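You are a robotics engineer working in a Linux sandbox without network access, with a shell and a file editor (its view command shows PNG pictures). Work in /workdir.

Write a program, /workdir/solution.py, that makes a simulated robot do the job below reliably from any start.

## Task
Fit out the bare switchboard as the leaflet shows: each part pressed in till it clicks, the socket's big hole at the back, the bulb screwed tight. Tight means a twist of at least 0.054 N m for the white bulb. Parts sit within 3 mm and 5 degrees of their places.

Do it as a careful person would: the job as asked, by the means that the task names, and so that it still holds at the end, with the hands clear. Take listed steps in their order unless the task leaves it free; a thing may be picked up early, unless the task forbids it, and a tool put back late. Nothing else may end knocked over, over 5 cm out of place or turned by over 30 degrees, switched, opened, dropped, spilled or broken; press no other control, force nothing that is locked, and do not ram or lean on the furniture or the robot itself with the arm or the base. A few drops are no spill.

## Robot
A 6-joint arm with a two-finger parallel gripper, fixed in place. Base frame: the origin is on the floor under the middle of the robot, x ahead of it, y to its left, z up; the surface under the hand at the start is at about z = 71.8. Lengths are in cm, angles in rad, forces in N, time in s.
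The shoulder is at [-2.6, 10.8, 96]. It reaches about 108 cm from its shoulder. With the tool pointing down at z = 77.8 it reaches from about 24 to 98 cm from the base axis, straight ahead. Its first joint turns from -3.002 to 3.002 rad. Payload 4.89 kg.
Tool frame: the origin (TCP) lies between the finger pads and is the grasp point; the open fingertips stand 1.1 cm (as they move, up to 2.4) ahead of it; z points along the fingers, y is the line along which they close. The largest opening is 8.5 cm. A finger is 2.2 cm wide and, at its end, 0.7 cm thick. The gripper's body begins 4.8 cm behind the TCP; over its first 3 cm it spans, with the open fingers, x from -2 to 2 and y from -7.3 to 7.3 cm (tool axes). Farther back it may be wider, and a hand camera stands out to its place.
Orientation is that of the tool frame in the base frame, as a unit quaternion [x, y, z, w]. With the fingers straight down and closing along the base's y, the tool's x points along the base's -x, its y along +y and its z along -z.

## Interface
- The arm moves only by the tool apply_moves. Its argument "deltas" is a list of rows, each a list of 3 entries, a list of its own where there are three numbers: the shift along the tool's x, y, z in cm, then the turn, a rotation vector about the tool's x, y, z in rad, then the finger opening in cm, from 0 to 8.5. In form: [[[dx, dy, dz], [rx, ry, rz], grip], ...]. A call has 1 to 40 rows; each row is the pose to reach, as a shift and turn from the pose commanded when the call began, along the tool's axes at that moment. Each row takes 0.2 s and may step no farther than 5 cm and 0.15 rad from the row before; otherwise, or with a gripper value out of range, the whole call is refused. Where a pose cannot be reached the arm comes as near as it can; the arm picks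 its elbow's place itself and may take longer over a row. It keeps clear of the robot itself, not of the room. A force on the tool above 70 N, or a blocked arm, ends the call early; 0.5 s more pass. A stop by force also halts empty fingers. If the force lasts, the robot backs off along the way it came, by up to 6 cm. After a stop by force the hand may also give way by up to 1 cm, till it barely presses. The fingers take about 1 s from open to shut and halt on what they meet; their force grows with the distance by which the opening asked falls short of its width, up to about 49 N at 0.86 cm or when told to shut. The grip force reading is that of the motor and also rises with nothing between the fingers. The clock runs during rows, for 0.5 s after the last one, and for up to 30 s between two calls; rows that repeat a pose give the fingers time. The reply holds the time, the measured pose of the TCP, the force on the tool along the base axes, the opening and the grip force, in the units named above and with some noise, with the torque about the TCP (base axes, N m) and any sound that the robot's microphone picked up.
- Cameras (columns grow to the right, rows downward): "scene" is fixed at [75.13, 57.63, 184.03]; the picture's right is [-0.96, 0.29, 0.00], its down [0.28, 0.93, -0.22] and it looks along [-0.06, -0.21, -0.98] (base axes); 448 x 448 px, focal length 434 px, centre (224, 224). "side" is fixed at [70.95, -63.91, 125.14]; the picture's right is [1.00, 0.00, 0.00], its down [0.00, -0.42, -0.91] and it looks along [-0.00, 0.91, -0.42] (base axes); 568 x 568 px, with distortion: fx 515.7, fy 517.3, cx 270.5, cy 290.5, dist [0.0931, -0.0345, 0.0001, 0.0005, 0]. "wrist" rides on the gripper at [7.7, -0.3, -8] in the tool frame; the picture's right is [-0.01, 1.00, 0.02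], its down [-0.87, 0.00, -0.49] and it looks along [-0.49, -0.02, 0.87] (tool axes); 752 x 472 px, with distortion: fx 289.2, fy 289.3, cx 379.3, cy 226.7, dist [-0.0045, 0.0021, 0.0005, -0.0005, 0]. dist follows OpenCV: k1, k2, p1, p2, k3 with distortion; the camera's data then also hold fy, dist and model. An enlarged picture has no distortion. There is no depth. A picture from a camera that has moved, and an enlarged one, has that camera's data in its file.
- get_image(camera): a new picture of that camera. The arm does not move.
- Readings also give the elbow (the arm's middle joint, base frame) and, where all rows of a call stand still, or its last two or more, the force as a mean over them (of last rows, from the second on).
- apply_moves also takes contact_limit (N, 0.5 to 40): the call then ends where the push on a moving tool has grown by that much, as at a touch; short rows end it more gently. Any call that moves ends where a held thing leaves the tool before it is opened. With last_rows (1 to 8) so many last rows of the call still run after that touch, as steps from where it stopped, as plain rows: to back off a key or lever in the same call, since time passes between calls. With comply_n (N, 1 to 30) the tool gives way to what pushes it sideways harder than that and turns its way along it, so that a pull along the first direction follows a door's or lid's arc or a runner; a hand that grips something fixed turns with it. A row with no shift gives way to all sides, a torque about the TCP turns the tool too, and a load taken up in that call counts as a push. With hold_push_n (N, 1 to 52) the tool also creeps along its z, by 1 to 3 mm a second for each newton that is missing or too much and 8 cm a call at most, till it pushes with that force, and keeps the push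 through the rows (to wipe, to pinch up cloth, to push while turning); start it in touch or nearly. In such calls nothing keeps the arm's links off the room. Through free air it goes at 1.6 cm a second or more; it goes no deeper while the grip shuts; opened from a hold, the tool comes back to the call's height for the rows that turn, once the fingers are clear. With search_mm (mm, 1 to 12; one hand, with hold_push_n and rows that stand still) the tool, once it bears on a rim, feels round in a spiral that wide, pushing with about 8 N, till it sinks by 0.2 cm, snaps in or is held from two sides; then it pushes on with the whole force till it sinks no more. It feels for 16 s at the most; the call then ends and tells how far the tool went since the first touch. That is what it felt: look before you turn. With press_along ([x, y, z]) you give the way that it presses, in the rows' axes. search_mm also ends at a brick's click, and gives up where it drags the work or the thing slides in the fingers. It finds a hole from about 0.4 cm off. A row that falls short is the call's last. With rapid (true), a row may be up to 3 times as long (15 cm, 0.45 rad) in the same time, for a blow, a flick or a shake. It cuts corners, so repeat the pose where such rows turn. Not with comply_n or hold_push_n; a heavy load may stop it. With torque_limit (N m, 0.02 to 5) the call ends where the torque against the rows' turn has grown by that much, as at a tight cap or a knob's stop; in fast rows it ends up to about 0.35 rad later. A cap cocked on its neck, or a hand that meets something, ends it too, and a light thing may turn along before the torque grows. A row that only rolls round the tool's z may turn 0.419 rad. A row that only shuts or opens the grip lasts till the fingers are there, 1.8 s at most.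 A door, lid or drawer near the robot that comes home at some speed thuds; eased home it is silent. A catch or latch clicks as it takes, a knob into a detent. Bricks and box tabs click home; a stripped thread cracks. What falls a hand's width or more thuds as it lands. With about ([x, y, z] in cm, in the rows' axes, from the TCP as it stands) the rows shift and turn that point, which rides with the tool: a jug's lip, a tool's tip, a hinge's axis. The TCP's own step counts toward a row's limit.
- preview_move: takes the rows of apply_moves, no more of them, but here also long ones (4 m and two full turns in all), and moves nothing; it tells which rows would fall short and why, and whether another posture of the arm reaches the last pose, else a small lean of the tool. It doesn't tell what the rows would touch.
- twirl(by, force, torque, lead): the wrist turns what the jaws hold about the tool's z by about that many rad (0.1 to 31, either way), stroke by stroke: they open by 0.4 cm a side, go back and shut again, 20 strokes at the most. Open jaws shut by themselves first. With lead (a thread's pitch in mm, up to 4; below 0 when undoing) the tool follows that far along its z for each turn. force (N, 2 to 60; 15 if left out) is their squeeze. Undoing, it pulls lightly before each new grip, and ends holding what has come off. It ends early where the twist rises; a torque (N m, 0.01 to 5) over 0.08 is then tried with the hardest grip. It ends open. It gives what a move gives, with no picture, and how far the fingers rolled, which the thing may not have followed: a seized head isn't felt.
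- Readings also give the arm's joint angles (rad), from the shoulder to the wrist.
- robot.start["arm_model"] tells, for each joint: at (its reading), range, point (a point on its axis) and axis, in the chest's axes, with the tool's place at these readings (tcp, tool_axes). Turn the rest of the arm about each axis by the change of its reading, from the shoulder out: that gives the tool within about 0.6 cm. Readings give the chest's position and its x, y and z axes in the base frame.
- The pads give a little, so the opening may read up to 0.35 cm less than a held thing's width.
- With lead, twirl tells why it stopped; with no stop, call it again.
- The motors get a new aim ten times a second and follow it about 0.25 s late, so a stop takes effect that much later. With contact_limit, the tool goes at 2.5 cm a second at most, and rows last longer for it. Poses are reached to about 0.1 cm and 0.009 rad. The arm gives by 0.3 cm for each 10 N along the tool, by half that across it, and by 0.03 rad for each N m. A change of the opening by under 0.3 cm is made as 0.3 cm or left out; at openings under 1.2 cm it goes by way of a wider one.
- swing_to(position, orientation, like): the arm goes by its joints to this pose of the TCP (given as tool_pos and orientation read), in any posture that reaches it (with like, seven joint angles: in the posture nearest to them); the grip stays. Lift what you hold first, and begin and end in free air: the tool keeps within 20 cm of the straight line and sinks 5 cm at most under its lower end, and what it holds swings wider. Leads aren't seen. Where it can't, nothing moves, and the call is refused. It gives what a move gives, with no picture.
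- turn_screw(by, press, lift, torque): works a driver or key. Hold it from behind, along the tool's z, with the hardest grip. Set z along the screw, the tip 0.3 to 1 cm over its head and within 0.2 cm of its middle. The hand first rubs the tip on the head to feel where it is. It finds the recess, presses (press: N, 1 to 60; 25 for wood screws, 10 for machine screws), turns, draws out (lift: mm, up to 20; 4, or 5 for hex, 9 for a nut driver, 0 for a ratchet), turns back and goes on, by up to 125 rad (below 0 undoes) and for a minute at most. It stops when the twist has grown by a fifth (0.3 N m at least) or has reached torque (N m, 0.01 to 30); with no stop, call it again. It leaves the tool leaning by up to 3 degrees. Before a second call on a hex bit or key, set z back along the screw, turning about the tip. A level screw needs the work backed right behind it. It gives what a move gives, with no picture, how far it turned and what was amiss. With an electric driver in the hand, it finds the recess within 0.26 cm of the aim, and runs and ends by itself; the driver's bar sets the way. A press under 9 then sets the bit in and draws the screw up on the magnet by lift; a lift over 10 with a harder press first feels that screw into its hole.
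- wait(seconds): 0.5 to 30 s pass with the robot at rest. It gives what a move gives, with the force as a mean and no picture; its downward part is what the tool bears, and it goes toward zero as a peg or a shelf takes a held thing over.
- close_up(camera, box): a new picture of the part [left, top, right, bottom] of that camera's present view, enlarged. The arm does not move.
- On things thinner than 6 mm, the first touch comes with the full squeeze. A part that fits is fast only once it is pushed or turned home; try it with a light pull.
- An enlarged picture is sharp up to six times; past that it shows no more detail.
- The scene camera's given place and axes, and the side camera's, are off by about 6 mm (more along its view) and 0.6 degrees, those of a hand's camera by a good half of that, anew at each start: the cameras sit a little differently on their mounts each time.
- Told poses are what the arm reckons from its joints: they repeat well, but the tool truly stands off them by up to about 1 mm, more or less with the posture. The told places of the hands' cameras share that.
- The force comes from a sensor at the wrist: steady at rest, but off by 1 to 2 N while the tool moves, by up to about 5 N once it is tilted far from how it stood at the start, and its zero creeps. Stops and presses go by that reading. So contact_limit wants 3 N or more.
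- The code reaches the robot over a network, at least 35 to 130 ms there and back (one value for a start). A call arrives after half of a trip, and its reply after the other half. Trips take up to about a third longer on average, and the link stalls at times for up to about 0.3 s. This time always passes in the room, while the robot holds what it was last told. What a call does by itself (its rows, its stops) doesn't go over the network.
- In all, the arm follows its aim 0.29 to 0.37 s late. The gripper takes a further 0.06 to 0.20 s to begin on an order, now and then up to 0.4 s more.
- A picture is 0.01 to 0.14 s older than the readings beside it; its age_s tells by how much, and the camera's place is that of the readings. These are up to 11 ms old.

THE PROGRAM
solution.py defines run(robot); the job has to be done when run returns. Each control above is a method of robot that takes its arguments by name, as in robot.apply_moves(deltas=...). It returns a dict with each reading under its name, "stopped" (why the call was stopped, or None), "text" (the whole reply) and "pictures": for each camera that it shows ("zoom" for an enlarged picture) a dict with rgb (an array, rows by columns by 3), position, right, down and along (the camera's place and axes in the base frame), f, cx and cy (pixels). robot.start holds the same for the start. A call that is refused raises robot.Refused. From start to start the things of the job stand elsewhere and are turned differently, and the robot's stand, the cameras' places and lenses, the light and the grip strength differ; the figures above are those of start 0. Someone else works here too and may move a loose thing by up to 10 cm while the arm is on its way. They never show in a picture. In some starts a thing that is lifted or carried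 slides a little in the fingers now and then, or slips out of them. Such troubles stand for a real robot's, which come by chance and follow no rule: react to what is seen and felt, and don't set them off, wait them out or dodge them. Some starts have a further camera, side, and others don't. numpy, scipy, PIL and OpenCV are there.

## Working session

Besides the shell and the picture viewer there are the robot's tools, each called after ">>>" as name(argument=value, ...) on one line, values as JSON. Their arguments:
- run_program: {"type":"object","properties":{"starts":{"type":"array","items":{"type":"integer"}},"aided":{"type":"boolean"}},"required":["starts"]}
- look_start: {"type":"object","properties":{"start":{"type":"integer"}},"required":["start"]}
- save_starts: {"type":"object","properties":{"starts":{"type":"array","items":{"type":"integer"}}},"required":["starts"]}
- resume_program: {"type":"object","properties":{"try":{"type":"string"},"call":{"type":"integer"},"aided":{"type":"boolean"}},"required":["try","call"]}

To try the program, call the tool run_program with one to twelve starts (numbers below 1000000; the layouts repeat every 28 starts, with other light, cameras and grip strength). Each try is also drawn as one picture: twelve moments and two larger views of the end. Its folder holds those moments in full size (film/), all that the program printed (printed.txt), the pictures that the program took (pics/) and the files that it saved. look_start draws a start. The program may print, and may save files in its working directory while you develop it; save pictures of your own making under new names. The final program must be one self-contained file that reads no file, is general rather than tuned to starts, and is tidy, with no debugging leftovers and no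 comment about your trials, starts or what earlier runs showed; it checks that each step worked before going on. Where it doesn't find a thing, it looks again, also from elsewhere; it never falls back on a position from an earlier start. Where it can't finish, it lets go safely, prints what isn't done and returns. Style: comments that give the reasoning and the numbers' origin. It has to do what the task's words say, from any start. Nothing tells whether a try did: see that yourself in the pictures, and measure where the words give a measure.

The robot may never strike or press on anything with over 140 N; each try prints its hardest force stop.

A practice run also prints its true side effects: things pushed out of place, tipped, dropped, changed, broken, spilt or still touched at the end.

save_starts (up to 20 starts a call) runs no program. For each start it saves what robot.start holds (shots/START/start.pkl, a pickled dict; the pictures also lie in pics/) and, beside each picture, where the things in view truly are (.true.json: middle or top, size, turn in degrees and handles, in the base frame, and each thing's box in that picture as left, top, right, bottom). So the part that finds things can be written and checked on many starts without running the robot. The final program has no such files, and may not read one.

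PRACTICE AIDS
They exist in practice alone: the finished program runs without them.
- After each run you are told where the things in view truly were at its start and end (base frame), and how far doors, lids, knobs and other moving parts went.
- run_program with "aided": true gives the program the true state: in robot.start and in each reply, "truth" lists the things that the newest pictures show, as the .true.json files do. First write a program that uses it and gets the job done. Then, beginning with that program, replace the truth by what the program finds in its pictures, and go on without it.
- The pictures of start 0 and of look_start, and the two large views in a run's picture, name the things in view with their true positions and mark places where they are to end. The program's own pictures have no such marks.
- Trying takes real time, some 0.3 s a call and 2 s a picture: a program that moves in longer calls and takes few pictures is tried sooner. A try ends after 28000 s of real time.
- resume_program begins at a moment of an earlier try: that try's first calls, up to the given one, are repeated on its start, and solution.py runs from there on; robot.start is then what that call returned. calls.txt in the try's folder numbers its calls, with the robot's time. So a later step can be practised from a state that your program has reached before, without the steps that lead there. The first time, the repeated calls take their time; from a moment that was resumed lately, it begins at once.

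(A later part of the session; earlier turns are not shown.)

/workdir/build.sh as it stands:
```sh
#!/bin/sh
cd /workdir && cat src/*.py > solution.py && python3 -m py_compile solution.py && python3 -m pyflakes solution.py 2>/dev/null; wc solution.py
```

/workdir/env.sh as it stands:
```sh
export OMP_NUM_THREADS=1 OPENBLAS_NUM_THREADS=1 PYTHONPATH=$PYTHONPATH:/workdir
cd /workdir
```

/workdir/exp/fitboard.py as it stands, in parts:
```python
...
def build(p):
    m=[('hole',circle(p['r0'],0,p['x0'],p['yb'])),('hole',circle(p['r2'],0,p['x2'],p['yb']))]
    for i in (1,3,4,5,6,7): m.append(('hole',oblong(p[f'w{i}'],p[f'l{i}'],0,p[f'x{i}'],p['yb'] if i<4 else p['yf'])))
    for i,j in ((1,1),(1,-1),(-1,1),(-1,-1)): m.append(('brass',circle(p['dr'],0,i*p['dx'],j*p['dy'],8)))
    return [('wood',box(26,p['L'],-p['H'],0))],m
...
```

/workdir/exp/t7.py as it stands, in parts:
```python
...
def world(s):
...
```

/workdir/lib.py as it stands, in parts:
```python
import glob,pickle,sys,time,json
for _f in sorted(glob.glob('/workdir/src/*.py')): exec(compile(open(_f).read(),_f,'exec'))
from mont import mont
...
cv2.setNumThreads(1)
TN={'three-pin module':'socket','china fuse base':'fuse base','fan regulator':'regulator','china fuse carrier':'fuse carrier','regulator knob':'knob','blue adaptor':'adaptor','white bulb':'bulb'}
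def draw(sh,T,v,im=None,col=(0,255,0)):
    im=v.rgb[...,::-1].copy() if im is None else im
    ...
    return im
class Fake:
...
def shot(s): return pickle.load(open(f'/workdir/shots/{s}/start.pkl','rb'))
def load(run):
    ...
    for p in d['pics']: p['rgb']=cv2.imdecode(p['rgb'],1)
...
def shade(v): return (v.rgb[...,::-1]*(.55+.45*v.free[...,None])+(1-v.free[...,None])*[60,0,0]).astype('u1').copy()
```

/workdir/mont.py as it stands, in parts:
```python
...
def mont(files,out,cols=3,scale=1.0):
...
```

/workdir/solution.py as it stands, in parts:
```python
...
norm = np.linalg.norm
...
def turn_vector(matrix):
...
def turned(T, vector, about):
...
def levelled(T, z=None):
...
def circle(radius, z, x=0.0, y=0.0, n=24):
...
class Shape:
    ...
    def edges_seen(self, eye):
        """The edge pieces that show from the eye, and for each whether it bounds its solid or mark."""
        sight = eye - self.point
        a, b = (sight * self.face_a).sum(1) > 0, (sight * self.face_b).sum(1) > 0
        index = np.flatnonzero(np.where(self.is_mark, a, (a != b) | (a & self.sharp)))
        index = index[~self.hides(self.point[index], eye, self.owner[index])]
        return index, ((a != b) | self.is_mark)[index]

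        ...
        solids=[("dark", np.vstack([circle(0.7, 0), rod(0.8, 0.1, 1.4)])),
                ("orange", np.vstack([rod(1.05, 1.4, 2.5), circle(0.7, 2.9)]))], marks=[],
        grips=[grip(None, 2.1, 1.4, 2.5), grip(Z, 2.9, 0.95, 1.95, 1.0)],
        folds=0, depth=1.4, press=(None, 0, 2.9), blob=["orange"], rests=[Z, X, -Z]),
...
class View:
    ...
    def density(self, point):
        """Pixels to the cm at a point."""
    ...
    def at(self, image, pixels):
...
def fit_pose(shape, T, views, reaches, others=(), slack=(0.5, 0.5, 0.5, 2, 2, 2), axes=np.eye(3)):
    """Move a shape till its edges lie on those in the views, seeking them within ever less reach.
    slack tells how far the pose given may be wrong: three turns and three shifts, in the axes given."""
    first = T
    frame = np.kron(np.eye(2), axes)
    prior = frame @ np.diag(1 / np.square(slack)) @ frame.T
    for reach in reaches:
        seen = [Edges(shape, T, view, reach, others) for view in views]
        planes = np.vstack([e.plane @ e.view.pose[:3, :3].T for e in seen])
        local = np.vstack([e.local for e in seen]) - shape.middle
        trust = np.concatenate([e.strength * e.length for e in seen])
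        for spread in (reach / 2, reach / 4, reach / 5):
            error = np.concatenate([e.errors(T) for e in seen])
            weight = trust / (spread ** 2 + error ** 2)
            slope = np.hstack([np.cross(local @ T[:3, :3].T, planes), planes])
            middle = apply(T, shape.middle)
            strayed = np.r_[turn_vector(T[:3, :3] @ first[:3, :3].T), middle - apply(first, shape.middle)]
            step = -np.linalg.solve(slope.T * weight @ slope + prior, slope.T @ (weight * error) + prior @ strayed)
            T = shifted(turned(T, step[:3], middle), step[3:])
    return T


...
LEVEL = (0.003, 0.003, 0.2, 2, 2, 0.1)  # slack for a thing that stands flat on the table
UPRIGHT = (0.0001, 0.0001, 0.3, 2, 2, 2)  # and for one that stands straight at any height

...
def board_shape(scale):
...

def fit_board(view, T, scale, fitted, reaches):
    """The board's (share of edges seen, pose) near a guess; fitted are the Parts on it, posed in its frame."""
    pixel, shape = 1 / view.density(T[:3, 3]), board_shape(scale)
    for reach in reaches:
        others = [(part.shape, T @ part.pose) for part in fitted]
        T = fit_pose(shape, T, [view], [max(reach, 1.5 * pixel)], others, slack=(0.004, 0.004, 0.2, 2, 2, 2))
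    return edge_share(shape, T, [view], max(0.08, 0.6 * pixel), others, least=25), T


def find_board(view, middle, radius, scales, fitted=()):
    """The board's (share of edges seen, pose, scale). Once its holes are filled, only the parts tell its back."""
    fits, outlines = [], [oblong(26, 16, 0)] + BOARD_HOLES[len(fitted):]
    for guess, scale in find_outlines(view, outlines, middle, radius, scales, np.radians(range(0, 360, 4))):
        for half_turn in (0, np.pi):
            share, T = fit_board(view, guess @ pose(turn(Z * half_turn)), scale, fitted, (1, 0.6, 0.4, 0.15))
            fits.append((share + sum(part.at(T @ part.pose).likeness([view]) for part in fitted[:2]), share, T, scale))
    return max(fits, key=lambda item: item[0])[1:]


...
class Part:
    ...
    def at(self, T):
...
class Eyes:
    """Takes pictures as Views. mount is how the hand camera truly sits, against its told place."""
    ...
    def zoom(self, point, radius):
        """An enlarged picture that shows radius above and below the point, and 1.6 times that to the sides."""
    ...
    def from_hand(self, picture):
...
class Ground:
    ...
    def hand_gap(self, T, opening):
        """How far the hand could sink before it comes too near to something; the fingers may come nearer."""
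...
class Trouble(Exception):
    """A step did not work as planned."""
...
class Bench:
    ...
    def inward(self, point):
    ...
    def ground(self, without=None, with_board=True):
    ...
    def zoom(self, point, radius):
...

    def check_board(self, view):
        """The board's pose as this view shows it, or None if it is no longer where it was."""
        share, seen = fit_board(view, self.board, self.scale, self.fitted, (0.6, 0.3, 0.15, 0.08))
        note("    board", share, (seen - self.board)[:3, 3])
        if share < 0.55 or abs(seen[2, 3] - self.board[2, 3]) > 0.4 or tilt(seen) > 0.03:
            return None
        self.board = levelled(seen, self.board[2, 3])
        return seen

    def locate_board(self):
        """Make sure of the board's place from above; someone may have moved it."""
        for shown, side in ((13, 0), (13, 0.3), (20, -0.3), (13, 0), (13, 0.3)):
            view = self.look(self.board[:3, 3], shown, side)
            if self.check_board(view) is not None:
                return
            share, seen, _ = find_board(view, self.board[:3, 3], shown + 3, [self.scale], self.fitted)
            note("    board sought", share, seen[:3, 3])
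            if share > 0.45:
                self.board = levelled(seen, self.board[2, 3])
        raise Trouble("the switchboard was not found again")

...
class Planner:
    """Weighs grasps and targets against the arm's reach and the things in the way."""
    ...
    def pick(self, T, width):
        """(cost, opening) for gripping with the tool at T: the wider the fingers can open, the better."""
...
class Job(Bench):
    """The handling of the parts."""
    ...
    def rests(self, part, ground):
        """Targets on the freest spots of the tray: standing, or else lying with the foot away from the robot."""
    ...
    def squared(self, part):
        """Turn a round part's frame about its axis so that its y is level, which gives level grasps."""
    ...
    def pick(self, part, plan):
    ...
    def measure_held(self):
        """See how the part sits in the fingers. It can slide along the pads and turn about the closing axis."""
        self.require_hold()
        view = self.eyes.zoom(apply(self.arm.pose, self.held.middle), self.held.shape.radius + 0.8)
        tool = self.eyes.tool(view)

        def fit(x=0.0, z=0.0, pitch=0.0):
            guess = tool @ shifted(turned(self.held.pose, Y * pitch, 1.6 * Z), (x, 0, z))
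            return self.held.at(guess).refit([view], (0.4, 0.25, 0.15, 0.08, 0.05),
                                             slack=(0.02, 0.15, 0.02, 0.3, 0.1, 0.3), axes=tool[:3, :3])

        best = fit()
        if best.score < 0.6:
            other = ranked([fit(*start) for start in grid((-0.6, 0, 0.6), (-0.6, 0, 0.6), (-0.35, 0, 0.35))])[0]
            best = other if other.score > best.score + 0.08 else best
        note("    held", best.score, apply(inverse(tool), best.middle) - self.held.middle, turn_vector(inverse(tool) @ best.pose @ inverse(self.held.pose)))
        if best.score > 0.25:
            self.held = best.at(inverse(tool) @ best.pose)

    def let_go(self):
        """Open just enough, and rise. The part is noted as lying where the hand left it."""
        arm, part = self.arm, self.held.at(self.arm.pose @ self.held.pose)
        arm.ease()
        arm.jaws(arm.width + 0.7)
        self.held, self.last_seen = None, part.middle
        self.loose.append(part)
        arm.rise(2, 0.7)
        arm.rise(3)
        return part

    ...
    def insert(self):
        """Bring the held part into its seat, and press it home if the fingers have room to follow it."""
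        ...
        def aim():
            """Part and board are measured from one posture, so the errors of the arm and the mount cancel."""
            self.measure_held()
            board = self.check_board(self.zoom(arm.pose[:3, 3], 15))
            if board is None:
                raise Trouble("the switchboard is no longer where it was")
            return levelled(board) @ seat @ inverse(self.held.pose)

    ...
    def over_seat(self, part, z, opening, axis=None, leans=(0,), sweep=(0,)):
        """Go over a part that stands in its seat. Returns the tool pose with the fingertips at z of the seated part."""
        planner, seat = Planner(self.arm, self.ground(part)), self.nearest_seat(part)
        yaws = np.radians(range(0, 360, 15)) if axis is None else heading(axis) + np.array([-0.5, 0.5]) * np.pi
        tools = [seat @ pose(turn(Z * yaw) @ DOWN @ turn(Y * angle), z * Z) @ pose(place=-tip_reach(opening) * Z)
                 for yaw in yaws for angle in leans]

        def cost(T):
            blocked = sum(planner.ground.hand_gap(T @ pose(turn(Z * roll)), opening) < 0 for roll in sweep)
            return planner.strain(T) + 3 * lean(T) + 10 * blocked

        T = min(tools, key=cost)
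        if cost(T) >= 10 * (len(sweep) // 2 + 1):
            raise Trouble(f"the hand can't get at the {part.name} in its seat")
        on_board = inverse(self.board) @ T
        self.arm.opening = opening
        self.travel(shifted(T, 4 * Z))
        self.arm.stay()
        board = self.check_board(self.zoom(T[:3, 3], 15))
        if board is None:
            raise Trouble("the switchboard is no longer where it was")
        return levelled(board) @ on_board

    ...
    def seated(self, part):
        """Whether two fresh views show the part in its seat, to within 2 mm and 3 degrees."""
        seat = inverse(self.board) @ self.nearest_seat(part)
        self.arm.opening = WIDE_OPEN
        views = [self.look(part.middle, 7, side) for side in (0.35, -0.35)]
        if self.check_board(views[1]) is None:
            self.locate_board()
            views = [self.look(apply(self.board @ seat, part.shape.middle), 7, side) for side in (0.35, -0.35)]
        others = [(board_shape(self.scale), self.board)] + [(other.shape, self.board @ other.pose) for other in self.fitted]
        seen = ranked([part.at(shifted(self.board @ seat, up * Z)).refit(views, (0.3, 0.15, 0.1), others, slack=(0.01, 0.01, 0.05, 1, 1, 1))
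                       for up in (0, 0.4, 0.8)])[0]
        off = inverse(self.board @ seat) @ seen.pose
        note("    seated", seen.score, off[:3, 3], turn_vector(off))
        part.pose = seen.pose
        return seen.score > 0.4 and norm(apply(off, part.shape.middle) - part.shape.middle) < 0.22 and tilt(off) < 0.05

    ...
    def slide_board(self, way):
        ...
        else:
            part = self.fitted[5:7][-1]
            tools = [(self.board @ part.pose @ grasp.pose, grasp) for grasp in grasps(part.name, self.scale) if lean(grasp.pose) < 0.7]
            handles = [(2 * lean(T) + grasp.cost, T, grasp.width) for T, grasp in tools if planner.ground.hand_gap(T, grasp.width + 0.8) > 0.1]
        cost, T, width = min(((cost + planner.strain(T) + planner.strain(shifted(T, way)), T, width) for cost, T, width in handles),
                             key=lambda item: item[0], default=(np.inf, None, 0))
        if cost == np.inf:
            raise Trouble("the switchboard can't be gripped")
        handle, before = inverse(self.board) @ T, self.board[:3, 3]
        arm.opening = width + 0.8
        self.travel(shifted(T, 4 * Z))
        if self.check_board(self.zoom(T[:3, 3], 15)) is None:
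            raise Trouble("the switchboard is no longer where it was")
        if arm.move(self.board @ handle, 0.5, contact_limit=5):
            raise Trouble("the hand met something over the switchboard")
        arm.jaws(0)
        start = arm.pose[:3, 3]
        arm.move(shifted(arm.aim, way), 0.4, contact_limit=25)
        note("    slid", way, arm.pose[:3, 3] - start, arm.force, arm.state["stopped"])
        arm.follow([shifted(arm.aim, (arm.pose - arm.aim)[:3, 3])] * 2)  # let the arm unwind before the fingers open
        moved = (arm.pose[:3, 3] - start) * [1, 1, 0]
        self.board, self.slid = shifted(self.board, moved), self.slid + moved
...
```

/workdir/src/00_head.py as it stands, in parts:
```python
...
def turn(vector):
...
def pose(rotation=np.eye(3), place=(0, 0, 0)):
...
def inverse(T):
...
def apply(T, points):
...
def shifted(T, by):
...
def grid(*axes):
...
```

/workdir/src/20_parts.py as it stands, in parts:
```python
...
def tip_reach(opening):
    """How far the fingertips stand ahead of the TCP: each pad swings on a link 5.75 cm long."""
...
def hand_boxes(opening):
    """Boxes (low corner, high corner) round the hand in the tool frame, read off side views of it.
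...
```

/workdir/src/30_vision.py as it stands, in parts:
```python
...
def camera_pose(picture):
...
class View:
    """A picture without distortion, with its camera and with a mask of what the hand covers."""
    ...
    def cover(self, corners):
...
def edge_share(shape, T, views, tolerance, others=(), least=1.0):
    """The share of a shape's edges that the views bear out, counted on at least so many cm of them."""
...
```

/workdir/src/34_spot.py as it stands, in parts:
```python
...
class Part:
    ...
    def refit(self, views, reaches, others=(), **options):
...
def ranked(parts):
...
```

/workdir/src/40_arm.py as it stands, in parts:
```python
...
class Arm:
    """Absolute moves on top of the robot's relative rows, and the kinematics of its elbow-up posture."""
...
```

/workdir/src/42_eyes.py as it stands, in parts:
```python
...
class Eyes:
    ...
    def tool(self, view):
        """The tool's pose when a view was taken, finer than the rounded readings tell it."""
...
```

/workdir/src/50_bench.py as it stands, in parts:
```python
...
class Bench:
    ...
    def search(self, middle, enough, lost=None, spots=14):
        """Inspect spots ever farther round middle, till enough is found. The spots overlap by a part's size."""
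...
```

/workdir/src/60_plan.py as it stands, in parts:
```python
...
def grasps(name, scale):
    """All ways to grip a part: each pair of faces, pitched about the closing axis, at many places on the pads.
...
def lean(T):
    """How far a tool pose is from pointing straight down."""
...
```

```bash
cd /workdir && . ./env.sh && ls runs/012_start3/pics | grep png | tr '\n' ' ' | cut -c1-1300; echo; grep -c . runs/012_start3/calls.txt; grep -n -E "close_up|get_image" runs/012_start3/calls.txt | awk '{printf "%s/%s ", $1,$2}' | cut -c1-1200; cat runs/012_start3/pics/199_zoom.json
```

```text
000_scene.png 000_side.png 000_wrist.png 001_wrist.png 002_scene.png 004_wrist.png 007_zoom.png 009_zoom.png 012_zoom.png 016_zoom.png 019_zoom.png 030_zoom.png 032_zoom.png 035_zoom.png 037_zoom.png 039_zoom.png 042_zoom.png 044_zoom.png 047_zoom.png 049_zoom.png 052_zoom.png 054_zoom.png 057_zoom.png 059_zoom.png 062_zoom.png 064_zoom.png 067_zoom.png 069_zoom.png 072_zoom.png 079_zoom.png 081_zoom.png 082_zoom.png 098_zoom.png 100_zoom.png 103_zoom.png 105_zoom.png 107_zoom.png 114_zoom.png 118_zoom.png 119_zoom.png 137_zoom.png 140_zoom.png 142_zoom.png 144_zoom.png 146_zoom.png 153_zoom.png 156_zoom.png 157_zoom.png 169_zoom.png 171_zoom.png 173_zoom.png 175_zoom.png 178_zoom.png 184_zoom.png 187_zoom.png 194_zoom.png 197_zoom.png 199_zoom.png 205_zoom.png 210_zoom.png 211_zoom.png 212_zoom.png 216_zoom.png 217_zoom.png 218_zoom.png 222_zoom.png 223_zoom.png 228_zoom.png 229_zoom.png 230_zoom.png 234_zoom.png 235_zoom.png 236_zoom.png 240_zoom.png 241_zoom.png 245_zoom.png 246_zoom.png 247_zoom.png 252_zoom.png 253_zoom.png 254_zoom.png 258_zoom.png 259_zoom.png 263_zoom.png 264_zoom.png 265_zoom.png 269_zoom.png 270_zoom.png 271_zoom.png 276_zoom.png 277_zoom.png 281_zoom.png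 282_zoom.png 

247
1:1/0.1 2:2/0.2 4:4/4.9 6:6/9.6 8:8/13.0 10:10/16.8 13:13/23.8 15:15/27.3 23:23/43.6 25:25/47.2 27:27/49.8 29:29/52.3 31:31/54.5 33:33/61.0 35:35/63.2 37:37/68.8 39:39/71.0 41:41/78.4 43:43/80.6 45:45/86.3 47:47/88.6 49:49/99.2 51:51/101.4 53:53/106.2 55:55/108.4 57:57/112.8 63:63/121.7 65:65/126.5 66:66/126.8 79:79/145.9 81:81/148.1 83:83/150.8 85:85/153.0 87:87/156.4 93:93/165.4 96:96/172.1 97:97/172.6 113:113/199.3 115:115/203.4 117:117/206.3 119:119/208.6 121:121/212.8 127:127/221.8 129:129/225.8 130:130/226.0 141:141/241.8 143:143/244.2 145:145/247.0 147:147/249.2 149:149/254.2 155:155/264.0 157:157/269.0 164:164/281.8 166:166/284.0 168:168/287.5 174:174/296.5 178:178/303.2 179:179/303.4 180:180/303.7 184:184/307.7 185:185/307.8 186:186/308.1 190:190/312.2 191:191/312.3 195:195/316.4 196:196/316.5 197:197/316.9 201:201/320.9 202:202/321.1 203:203/321.3 207:207/325.4 208:208/325.5 212:212/329.6 213:213/329.8 214:214/330.0 218:218/334.1 219:219/334.2 220:220/334.5 224:224/338.5 225:225/338.6 229:229/342.7 230:230/342.9 231:231/343.2 235:235/347.3 236:236/347.5 237:237/347.8 241:241/351.8 242:242/351.9 246:246/356.0 247:247/356.1 
{"position": [41.33, 43.71, 83.19], "right": [-0.5967, 0.797, 0.0934], "down": [0.5532, 0.3242, 0.7674], "along": [0.5813, 0.5096, -0.6344], "f": 819.9, "cx": 364.1, "cy": 177.6, "age_s": 0.039}
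```

```bash
cd /workdir && . ./env.sh && P=runs/012_start3/pics; python3 mont.py v/a.png 3 0.6 $P/175_zoom.png $P/178_zoom.png $P/184_zoom.png $P/199_zoom.png $P/205_zoom.png $P/211_zoom.png
```

```text
(no output)
```

View /workdir/v/a.png

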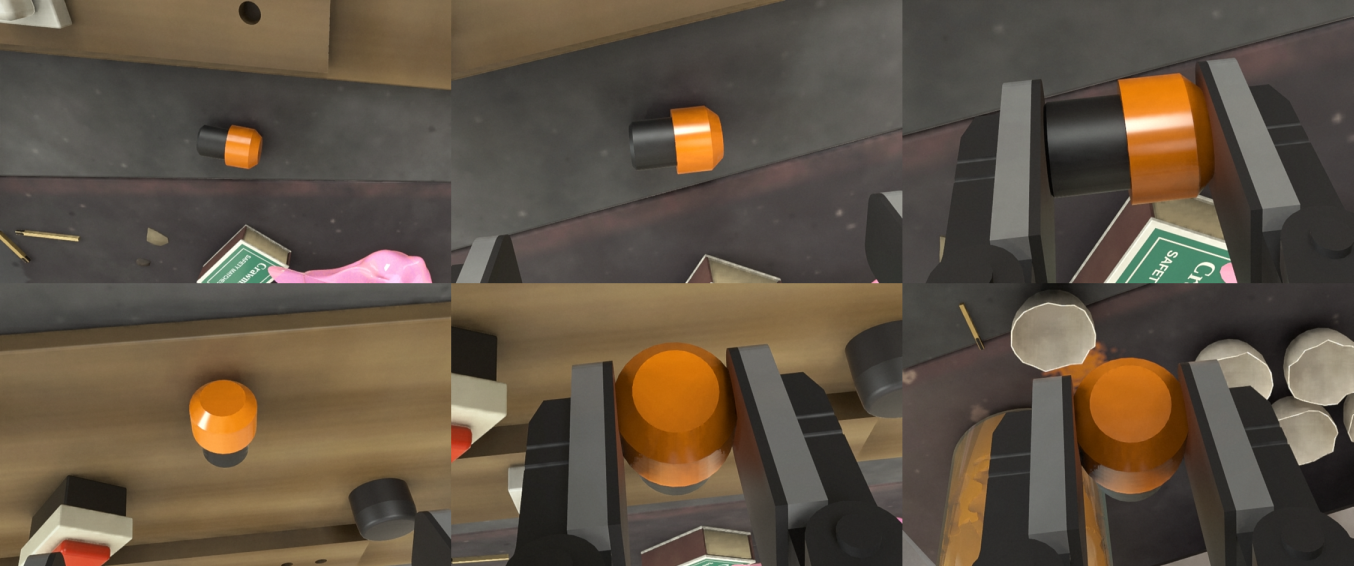

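```bash
cd /workdir && . ./env.sh && cat >> lib.py <<'E'
def rpic(run,n):
    f=glob.glob(f'/workdir/runs/{run}/pics/{n:03d}_*.png')[-1]; p=json.load(open(f[:-3]+'json')); p['rgb']=cv2.imread(f)[...,::-1]; return p
E
cat > exp/x.py <<'E'
from lib import *
s=shot(3); a=Arm(Fake(s)); br=inverse(a.pose)@camera_pose(s['pictures']['wrist'])
print([l for l in open('runs/012_start3/printed.txt')][:4])
import re
L=open('runs/012_start3/printed.txt').read(); x=np.array(re.search(r'calibration \[(.*?)\]',L).group(1).split(),float); t=float(re.search(r'touch (\S+)',L).group(1))
mount=shifted(pose(turn(x[4:7]),x[7:10]),-t*br[2,:3])
v=View(rpic('012_start3',282),mount); tool=v.told@inverse(br)
print('true in tool',apply(inverse(tool),[84.4,35.6,91.6]),tip_reach(2.05))
ims=[]
for n in (205,282):
  v=View(rpic('012_start3',n),mount); tool=v.told@inverse(br)
  for lo,hi in hand_boxes(2.04)[:12]: v.cover(apply(tool,grid(*zip(lo-.08,hi+.08))))
  R=[]
  for g in grasps('pilot lamp',.9895)[::24]:
    if abs(np.degrees(lean(g.pose))-60)<30 and g.width<2.5 and inverse(g.pose)[0,2]>0:
        p=Part('pilot lamp',.9895,tool@inverse(g.pose)).refit([v],(0.4, 0.25, 0.15, 0.08, 0.05),slack=(0.02, 0.15, 0.02, 0.3, 0.1, 0.3), axes=tool[:3, :3]); R.append(p)
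  for p in ranked(R)[:60:12]: print(n,round(p.score,2),p.dev,apply(inverse(tool),p.middle),np.degrees(lean(inverse(p.pose)@tool)))
  p=ranked(R)[0]; ims.append(draw(p.shape,p.pose,v,shade(v)))
mont(ims,'v/a.png',2)
E
python3 exp/x.py
```

```text
['leaflet 0.795 [97.064 -1.259 72.183] -0.868 0.95\n', 'board 0.971 [82.187 34.17  77.906] 0.94\n', 'calibration [ 0.    -0.245 -0.127 -0.013 -0.003  0.003  0.001 -0.165 -0.436  0.08  -0.007] [1. 1. 1. 1. 1.]\n', 'touch 0.363\n']
true in tool [-0.5  -0.05  2.31] 2.411969556792848
205 0.73 (np.float64(0.9610154847500533), np.float64(0.8)) [ 0.27 -0.07  1.75] 37.97869215481574
205 0.54 (np.float64(0.998479728837452), np.float64(0.6363636363636364)) [-0.06 -0.04  1.94] 49.69688186738457
205 0.48 (np.float64(0.8273087242973725), np.float64(0.6666666666666666)) [-0.2  -0.05  2.26] 36.808217266315765
205 0.44 (np.float64(0.9996222188158899), np.float64(0.5555555555555556)) [-0.44 -0.03  2.29] 60.66525510399916
205 0.38 (np.float64(0.5207904285052174), np.float64(0.7777777777777778)) [-1.04  0.11  2.59] 60.553127943557826
282 0.61 (np.float64(0.9859172407947311), np.float64(0.7)) [ 0.29 -0.07  1.73] 37.78405710847552
282 0.54 (np.float64(0.9988332475636308), np.float64(0.6363636363636364)) [-0.27 -0.03  2.14] 54.89736783045791
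282 0.51 (np.float64(0.9385265748033366), np.float64(0.6363636363636364)) [ 0.15 -0.06  1.92] 38.43671144277978
282 0.38 (np.float64(0.8038119095436315), np.float64(0.5882352941176471)) [-0.5  -0.03  2.16] 80.98377560272385
282 0.33 (np.float64(0.6903036723548929), np.float64(0.5833333333333334)) [-0.92 -0.03  2.92] 39.75436244314086
```

View /workdir/v/a.png

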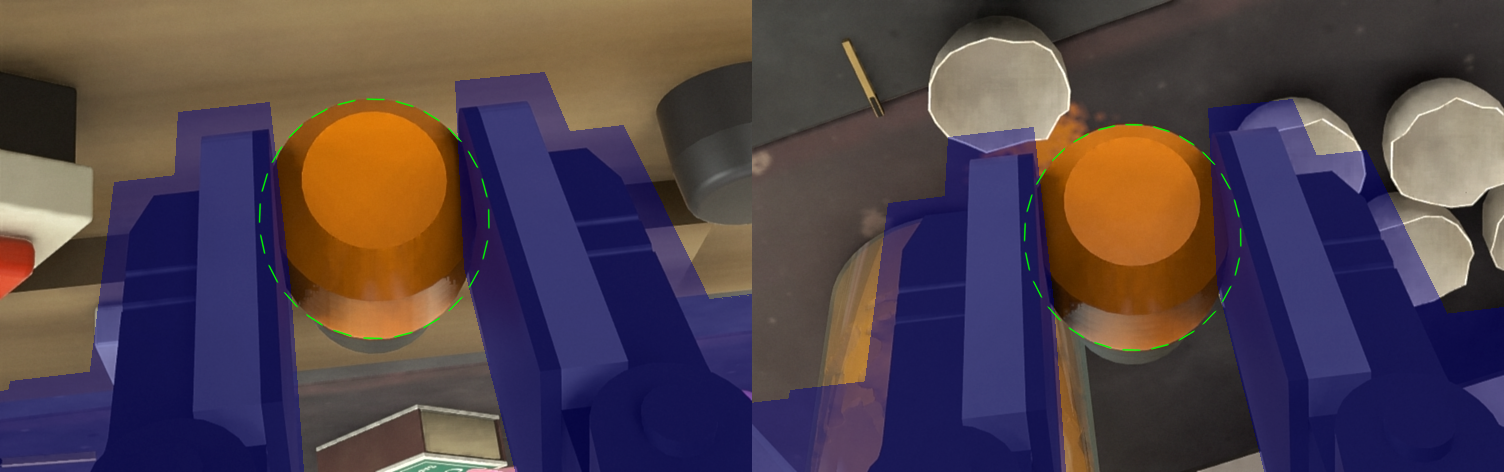

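```bash
cd /workdir && . ./env.sh && cat >> lib.py <<'E'
def callpics(run):
    """call number -> picture number"""
    d=glob.glob(f'/workdir/runs/{run}')[-1]
    cs=[(int(l.split()[0]),float(l.split()[1])) for l in open(d+'/calls.txt') if 'close_up' in l or 'get_image' in l]
    ps=sorted(int(f.split('/')[-1].split('_')[0]) for f in glob.glob(d+'/pics/*.png')); ps=[p for p in ps if p]
    return [(c,t,p) for (c,t),p in zip(cs,ps)]
E
cat > show.py <<'E'
"""show.py run t0 t1 [cols scale step]: the program's pictures between two robot times"""
from lib import *
run,t0,t1=sys.argv[1],float(sys.argv[2]),float(sys.argv[3]); a=sys.argv[4:]+[None]*3
ims=[]
for c,t,p in [x for x in callpics(run) if t0<=x[1]<=t1][::int(a[2] or 1)]:
    im=rpic(run,p)['rgb'][...,::-1].copy(); cv2.putText(im,f'c{c} t{t} p{p}',(5,30),0,1,(0,255,255),2); ims.append(im)
print(len(ims)); mont(ims,'v/a.png',int(a[0] or 3),float(a[1] or .6))
E
python3 show.py 012_start24 496 556 4 0.5
```

```text
11
```

View /workdir/v/a.png

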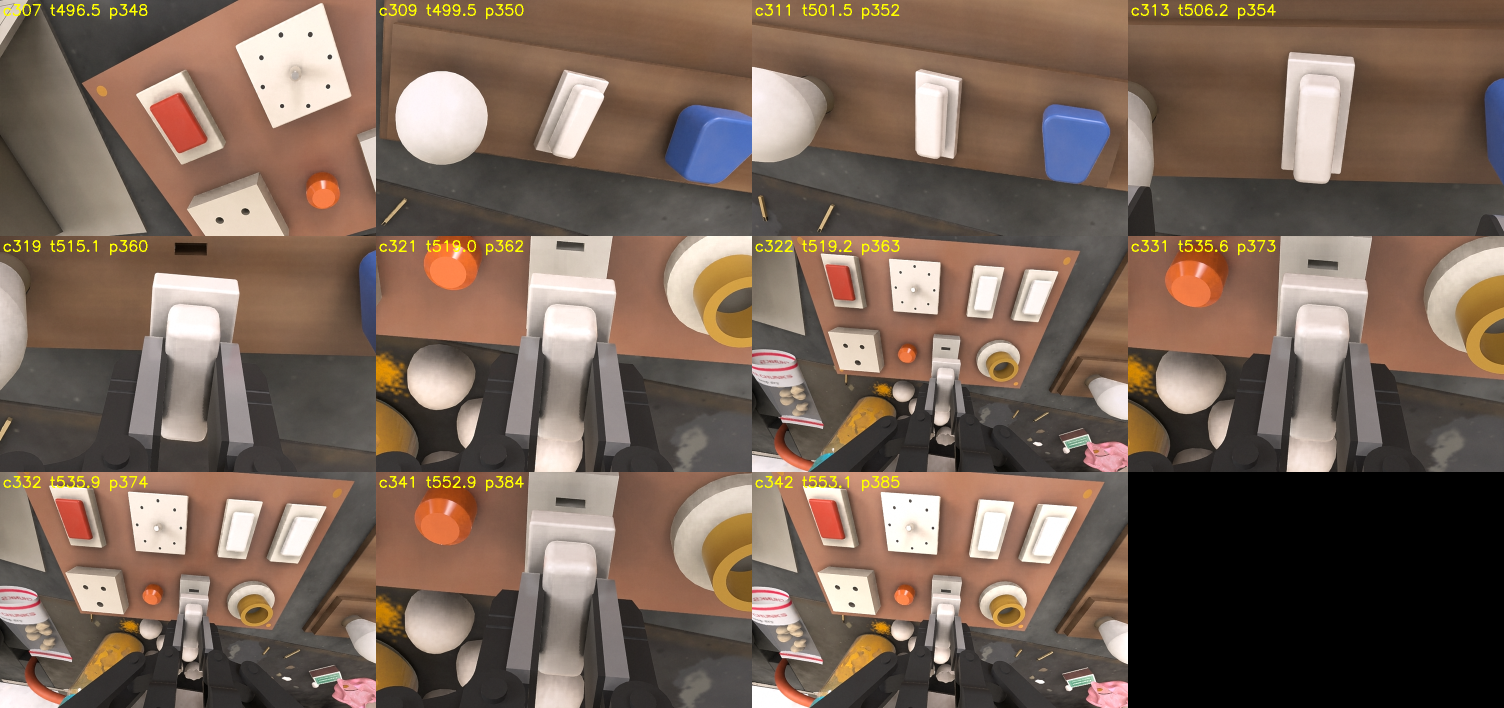

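```bash
cd /workdir && . ./env.sh && cat >> lib.py <<'E'
import re
def rig(run):
    d=glob.glob(f'/workdir/runs/{run}')[-1]; s=shot(int(run.split('start')[1])); a=Arm(Fake(s)); br=inverse(a.pose)@camera_pose(s['pictures']['wrist'])
    L=open(d+'/printed.txt').read(); x=np.array(re.findall(r'calibration \[(.*?)\]',L)[-1].split(),float); t=float(re.search(r'touch (\S+)',L).group(1))
    return br,shifted(pose(turn(x[4:7]),x[7:10]),-t*br[2,:3])
E
cat > exp/x.py <<'E'
from lib import *
ims=[]
def go(run,n,name,scale,w,inhand=True):
  br,mount=rig(run); v=View(rpic(run,n),mount); tool=v.told@inverse(br)
  for lo,hi in hand_boxes(w)[:12]: v.cover(apply(tool,grid(*zip(lo-.08,hi+.08))))
  R=[]
  for g in grasps(name,scale):
    if lean(g.pose)<.01 and abs(g.width-w)<.2 and abs(inverse(g.pose)[0,3])<1.2:
        p=Part(name,scale,tool@inverse(g.pose)).refit([v],(0.4, 0.25, 0.15, 0.08, 0.05),slack=(0.0002, 0.0002, 0.02, 0.3, 0.1, 0.3), axes=tool[:3, :3]); R.append(p)
  p=ranked(R)[0]; q=p.refit([v],(0.15, 0.08, 0.05),slack=(0.02, 0.15, 0.02, 0.3, 0.1, 0.3), axes=tool[:3, :3])
  for p in (p,q):
    print(n,round(p.score,2),edge_share(p.shape,p.pose,[v],.025),apply(inverse(tool),p.middle),np.degrees(lean(inverse(p.pose)@tool)))
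    ims.append(draw(p.shape,p.pose,v)[:,126:626].copy())
go('012_start24',360,'fuse carrier',.997,1.4)
x=[x for x in callpics('012_start1') if 535<x[1]<560]; print(x)
go('012_start1',x[3][2],'fuse carrier',.966,3.82)
x=[x for x in callpics('012_start24') if 614<x[1]<640]; print(x)
go('012_start24',x[3][2],'adaptor',.997,3.6)
mont(ims[::2]+ims[1::2],'v/a.png',3)
E
python3 exp/x.py
```

```text
360 0.95 0.7530581596070907 [-0.03 -0.01  2.99] 9.158488442403066e-05
360 0.98 0.8923481021061684 [ 0.03 -0.01  2.91] 3.0951353721323227
[(362, 536.0, 404), (364, 537.9, 406), (366, 544.3, 408), (372, 552.8, 414), (374, 556.6, 416), (375, 556.8, 417)]
414 0.98 0.8361954450752346 [ 0.02 -0.03  2.6 ] 0.00011789498099368051
414 1.0 0.9820823252104608 [ 0.1  -0.03  2.46] 2.9475517210196056
[(387, 616.1, 432), (389, 618.2, 434), (391, 621.2, 436), (397, 630.3, 442), (399, 635.1, 444), (400, 635.3, 445)]
442 0.94 0.7940779583380464 [-1.34 -0.01  2.44] 0.0002457919280757795
442 0.99 0.9248753138013761 [-1.44 -0.01  2.52] 2.3841095615103303
```

View /workdir/v/a.png

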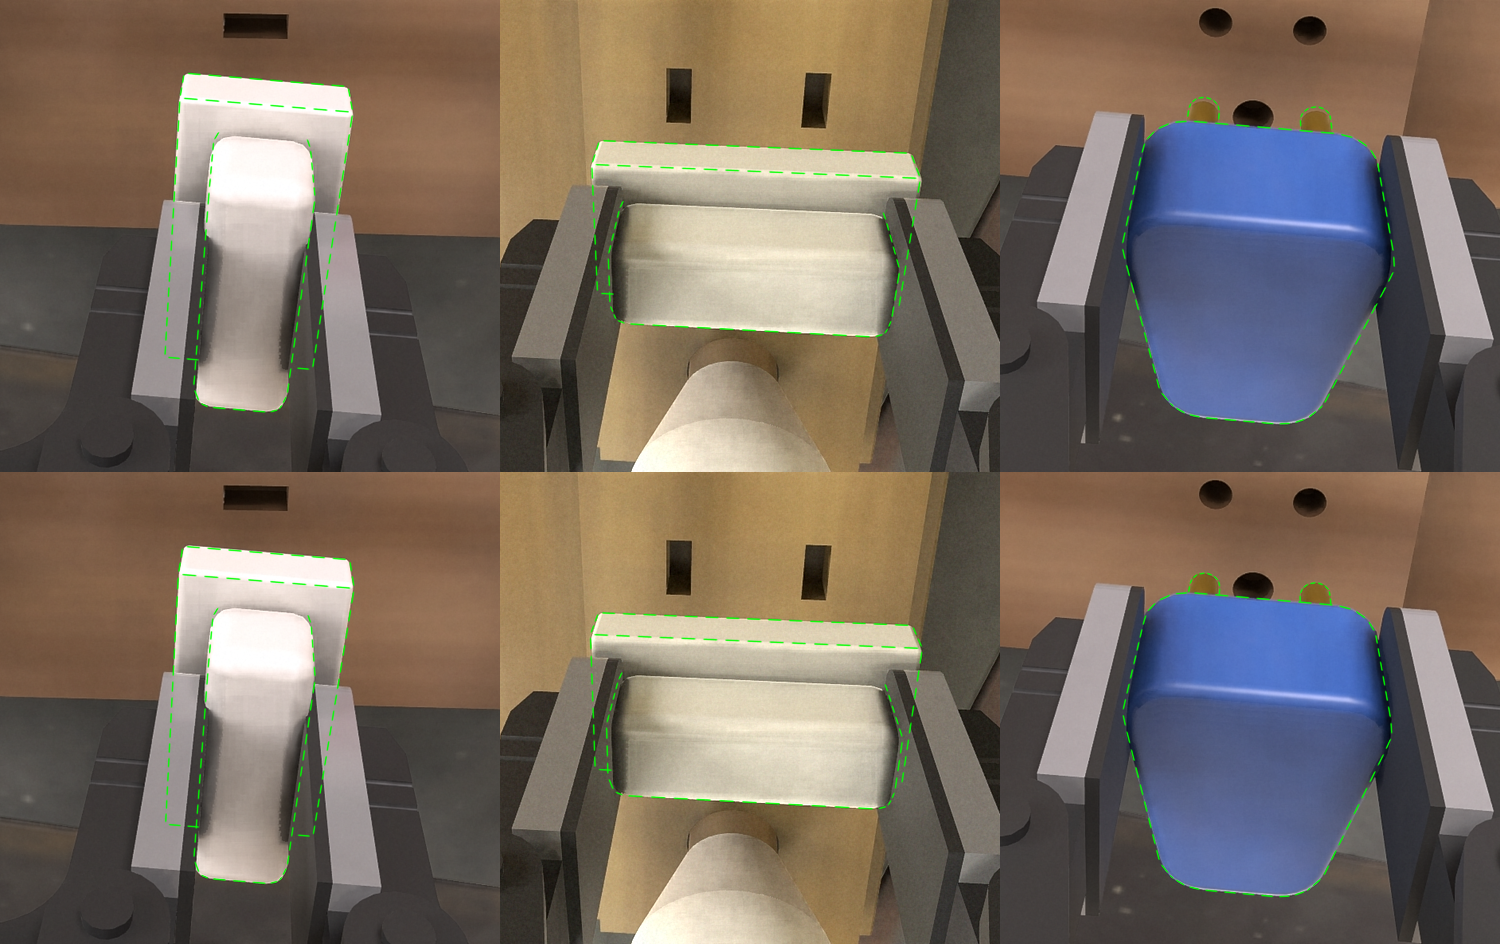

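```bash
cd /workdir && . ./env.sh && cat > src/01_note.py <<'E'
import time, pickle, traceback, base64  # DEV
np.set_printoptions(precision=2, suppress=True, linewidth=200)  # DEV
RESUME = None  # DEV


class Tap:  # DEV
    n, job, snaps, log = 0, None, {}, []

    def __init__(s, r): s.r = r; s.start = r.start; s.Refused = r.Refused

    def __getattr__(s, name):
        def f(**k):
            Tap.n += 1
            o = getattr(s.r, name)(**k)
            j = Tap.job
            if o.get("stopped") and "touch" not in o["stopped"][:60] and name != "twirl": note("    stop:", o["stopped"][:110])
            if j:
                P = lambda p: p and (p.name, p.pose.copy())
                Tap.snaps[Tap.n] = dict({a: b for a, b in j.__dict__.items() if a not in ("arm", "eyes")}, clutter=list(j.clutter), loose=[P(p) for p in j.loose],
                                        fitted=[P(p) for p in j.fitted], held=P(j.held), mount=j.eyes.mount, bracket=j.eyes.bracket, opening=j.arm.opening,
                                        reply={a: b for a, b in o.items() if a != "pictures"}, call=(name, k), width=j.arm.width)
            return o
        return f


def note(*items):  # DEV
    Tap.log.append(f"{Tap.n} " + " ".join(str(round(float(i), 2) if isinstance(i, (float, np.floating)) else i) for i in items))


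def print(*items, _print=print, **k):  # DEV
    note("!!", *items); _print(*items, **k)


def restore(j, d):  # DEV
    for a, b in d.items():
        if a not in ("mount", "bracket", "opening", "reply", "call", "width"): setattr(j, a, b)
    P = lambda p: p and Part(p[0], j.scale, p[1])
    j.loose, j.fitted, j.held = [P(p) for p in j.loose], [P(p) for p in j.fitted], P(j.held)
    j.eyes.mount, j.arm.opening = d["mount"], d["opening"]


E
cat > src/99_dev.py <<'E'


def run(robot, _run=run, _init=Job.__init__):  # DEV
    def init(j, r):
        _init(j, r); Tap.job = j
        if RESUME:
            restore(j, pickle.loads(base64.b64decode(RESUME))); j.look_round = j.survey = lambda: None
    Job.__init__ = init
    try:
        _run(Tap(robot))
    except Exception:
        note(traceback.format_exc()); raise
    finally:
        note("end", time.process_time())
        open("log.txt", "w").write("\n".join(Tap.log) + "\n"); pickle.dump(Tap.snaps, open("snaps.pkl", "wb"))
E
cat > resume.py <<'E'
"""resume.py run call: builds solution.py with the job's state after that call"""
import sys,pickle,base64,os
os.system('./build.sh'); d=pickle.load(open(f'runs/{sys.argv[1]}/snaps.pkl','rb'))[int(sys.argv[2])+1]; d.pop('reply'); d.pop('call')
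s=open('solution.py').read().replace('RESUME = None','RESUME = %r'%base64.b64encode(pickle.dumps(d))); open('solution.py','w').write(s)
E
cat >> lib.py <<'E'
def snaps(run): return pickle.load(open(f'/workdir/runs/{run}/snaps.pkl','rb'))
def jobat(run,call):
    d=snaps(run)[call]; j=Job.__new__(Job); j.arm=Arm(Fake(shot(0))); j.eyes=Eyes.__new__(Eyes); j.eyes.bracket=d['bracket']; j.eyes.arm=j.arm; restore(j,d); j.arm.state=dict(j.arm.state,grip_width=d['width']); return j
def viewat(run,call):
    return jobat(run,call).eyes.from_hand(rpic(run,[p for c,t,p in callpics(run) if c==call][0]))
E
cat > ed.py <<'E'
import glob
def sub(a,b,n=1):
    hits=[f for f in sorted(glob.glob('/workdir/src/*.py')) if a in open(f).read()]
    assert sum(open(f).read().count(a) for f in hits)==n,(a,hits)
    for f in hits:
        s=open(f).read().replace(a,b); open(f,'w').write(s)
def block(a,z,b):
    """replace from a up to (not including) z"""
    f,=[f for f in glob.glob('/workdir/src/*.py') if a in open(f).read()]; s=open(f).read(); assert s.count(a)==1; i=s.index(a); k=s.index(z,i+1) if z else len(s)
    open(f,'w').write(s[:i]+b+s[k:])
E
python3 - <<'E'
from ed import *
sub("""            weight = trust / (spread ** 2 + error ** 2)
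""","""            # Stray edges count for little, and none for more than the models are worth: half a millimetre.
            weight = trust / (1 + (error / spread) ** 2) / (spread ** 2 + 0.05 ** 2)
""")
block("def fit_board(","def find_board",'''def fit_board(views, T, scale, fitted, reaches, height_slack=2.0):
    """The board's (share of edges seen, pose) near a guess; fitted are the Parts on it, posed in its frame."""
    pixel, shape = 1 / views[0].density(T[:3, 3]), board_shape(scale)
    for reach in reaches:
        others = [(part.shape, T @ part.pose) for part in fitted]
        T = fit_pose(shape, T, views, [max(reach, 1.5 * pixel)], others, slack=(0.001, 0.001, 0.2, 2, 2, height_slack))
    return edge_share(shape, T, views, max(0.08, 0.6 * pixel), others, least=25), T


''')
sub("slack=(0.001, 0.001, 0.2, 2, 2, height_slack))","slack=slack)")
sub("reaches, height_slack=2.0):","reaches, slack=(0.004, 0.004, 0.2, 2, 2, 2)):")
sub("fit_board(view, guess @","fit_board([view], guess @")
block("    def check_board(","    def locate_board",'''    def check_board(self, *views):
        """Whether the views show the board still about where it was. If so, its pose is brought up to date."""
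        share, seen = fit_board(views, self.board, self.scale, self.fitted, (0.6, 0.3, 0.15, 0.08), ON_TABLE)
        note("    board", share, (seen - self.board)[:3, 3])
        if share > 0.55:
            self.board = levelled(seen, self.board[2, 3])
        return share > 0.55

    def require_board(self):
        if not self.check_board(self.zoom(self.arm.pose[:3, 3], 15)):
            raise Trouble("the switchboard is no longer where it was")

''')
sub("UPRIGHT = (","ON_TABLE = (0.0005, 0.0005, 0.2, 2, 2, 0.01)  # the same, once the table's height has been felt\nUPRIGHT = (")
sub("if self.check_board(view) is not None:","if self.check_board(view):")
sub("""            board = self.check_board(self.zoom(arm.pose[:3, 3], 15))
            if board is None:
                raise Trouble("the switchboard is no longer where it was")
            return levelled(board) @ seat""","""            self.require_board()
            return self.board @ seat""")
sub("""        board = self.check_board(self.zoom(T[:3, 3], 15))
        if board is None:
            raise Trouble("the switchboard is no longer where it was")
        return levelled(board) @ on_board""","""        self.require_board()
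        return self.board @ on_board""")
sub("if self.check_board(views[1]) is None:","if not self.check_board(*views):")
sub("""        if self.check_board(self.zoom(T[:3, 3], 15)) is None:
            raise Trouble("the switchboard is no longer where it was")
""","        self.require_board()\n")
sub("handle, before = inverse(self.board) @ T, self.board[:3, 3]","handle = inverse(self.board) @ T")
# lamp's rim
sub("circle(0.7, 2.9)]))], marks=[],","circle(0.7, 2.9)]))],\n        marks=[(\"crease\", circle(0.7, 2.9))],")
sub("return index, ((a != b) | self.is_mark)[index]","return index, np.where(self.is_mark, self.edge_colour != \"crease\", a != b)[index]")
block("        def fit(x=0.0, z=0.0","    def let_go",'''        def fit(slack, x=0.0, z=0.0, pitch=0.0):
            guess = tool @ shifted(turned(held.pose, Y * pitch, 1.6 * Z), (x, 0, z))
            T = fit_pose(held.shape, guess, [view], (0.4, 0.25, 0.15, 0.08, 0.05), slack=slack, axes=tool[:3, :3])
            part = held.at(inverse(tool) @ T)
            # Of fits that the edges bear out equally, the one that asks for the least sliding is the likeliest.
            part.score = (edge_share(held.shape, T, [view], 0.05, least=1.5 * held.shape.radius)
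                          - 0.1 * norm(part.middle - held.middle) - 0.3 * norm(turn_vector(part.pose @ inverse(held.pose))))
            return part

        # One view hardly tells pitch and distance, so these are kept as they were unless the part has plainly slid.
        best = fit(slack=(0.01, 0.01, 0.02, 0.08, 0.1, 0.06))
        first = best.score  # DEV
        if best.score < 0.6 or norm((best.middle - held.middle)[::2]) > 0.13:
            loose = (0.01, 0.05, 0.02, 0.4, 0.1, 0.4)
            slid = ranked([fit(loose, *start) for start in grid((-0.6, 0, 0.6), (-0.6, 0, 0.6), (-0.3, 0, 0.3))])[0]
            best = slid if slid.score > best.score + (0.1 if best.score < 0.6 else -0.02) else best
        note("    held", first, best.score, best.middle - held.middle, np.degrees(turn_vector(best.pose @ inverse(held.pose))).round(1))
        if best.score > 0.3:
            self.held = best

''')
sub("""        view = self.eyes.zoom(apply(self.arm.pose, self.held.middle), self.held.shape.radius + 0.8)
""","""        held = self.held
        view = self.eyes.zoom(apply(self.arm.pose, held.middle), held.shape.radius + 0.8)
""")
E
sed -i 's/^import lib; lib.note.*//' exp/t7.py
cat > exp/x.py <<'E'
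import sys; sys.path.insert(0,'exp')
from t7 import *
j=world(13); p=[p for p in j.loose if p.name=='pilot lamp'][0]
print(p.pose, j.table, apply(inverse(j.tray),p.middle), norm((p.middle-j.arm.base)[:2]))
for q in j.loose: print(q.name,apply(inverse(j.tray),q.middle))
print(j.clutter, j.tray[:3,:3].T@j.inward(p.middle))
g=j.ground(j.squared(p)); P=Planner(j.arm,g); R=j.rests(p,g); out={}
for gr in grasps(p.name,p.scale):
    T=p.pose@gr.pose
    if lean(T)<1.4:
        c,o=P.pick(T,gr.width); k=round(np.degrees(lean(T))/12)*12
        out[k]=min(out.get(k,(np.inf,9)),(c+gr.cost,-g.hand_gap(T,gr.width)))
print(out)
E
python3 exp/x.py
```

```text
[[ 1.   -0.05  0.   44.62]
 [-0.05 -1.    0.01 55.17]
 [ 0.   -0.01 -1.   75.28]
 [ 0.    0.    0.    1.  ]] 72.0810371927524 [ -0.21 -14.07   1.63] 67.3634508874788
bulb holder [-10.8    0.52   3.12]
knob [ -5.19 -11.11   1.9 ]
white switch [-13.29 -11.62   2.56]
socket [-14.98   9.6    2.56]
adaptor [-4.22  7.64  2.82]
fuse carrier [4.4  7.56 2.71]
bulb [12.49  7.38  4.83]
red switch [ 9.16 -1.62  2.52]
pilot lamp [ -0.21 -14.07   1.63]
white switch [13.83 -9.25  2.48]
regulator [-2.63  0.45  2.8 ]
fuse base [ 3.25 -1.43  2.3 ]
[array([29.63, 80.2 , 73.88]), array([27.38, 79.2 , 73.88]), array([31.88, 83.2 , 73.88]), array([25.88, 83.45, 73.88]), array([31.63, 77.7 , 73.88]), array([26.88, 72.45, 73.88]), array([37.81, 89.05, 73.88]), array([32.81, 86.55, 73.88]), array([41.81, 91.8 , 73.88]), array([31.31, 89.3 , 73.88]), array([72.21, 79.85, 73.88]), array([65.96, 87.85, 73.88]), array([70.71, 82.35, 73.88]), array([73.71, 82.85, 73.88]), array([92.33, 48.67, 73.88]), array([36.68, 56.25, 73.88])] [ 0.36 -0.93  0.  ]
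{0: (np.float64(0.14927602239021537), np.float64(-0.36958939928717316)), 12: (np.float64(0.14917136839643555), np.float64(-0.17219122739867884)), 24: (np.float64(0.2843410900306553), np.float64(-0.14992907222318194)), 36: (np.float64(0.27937626898526297), np.float64(-0.07665515211420768)), 48: (np.float64(0.7123220888538341), np.float64(-0.1324447219990077)), 60: (np.float64(1.4673801444683812), np.float64(-0.3444427642629876)), 72: (np.float64(inf), np.float64(0.9299212599558899))}
```

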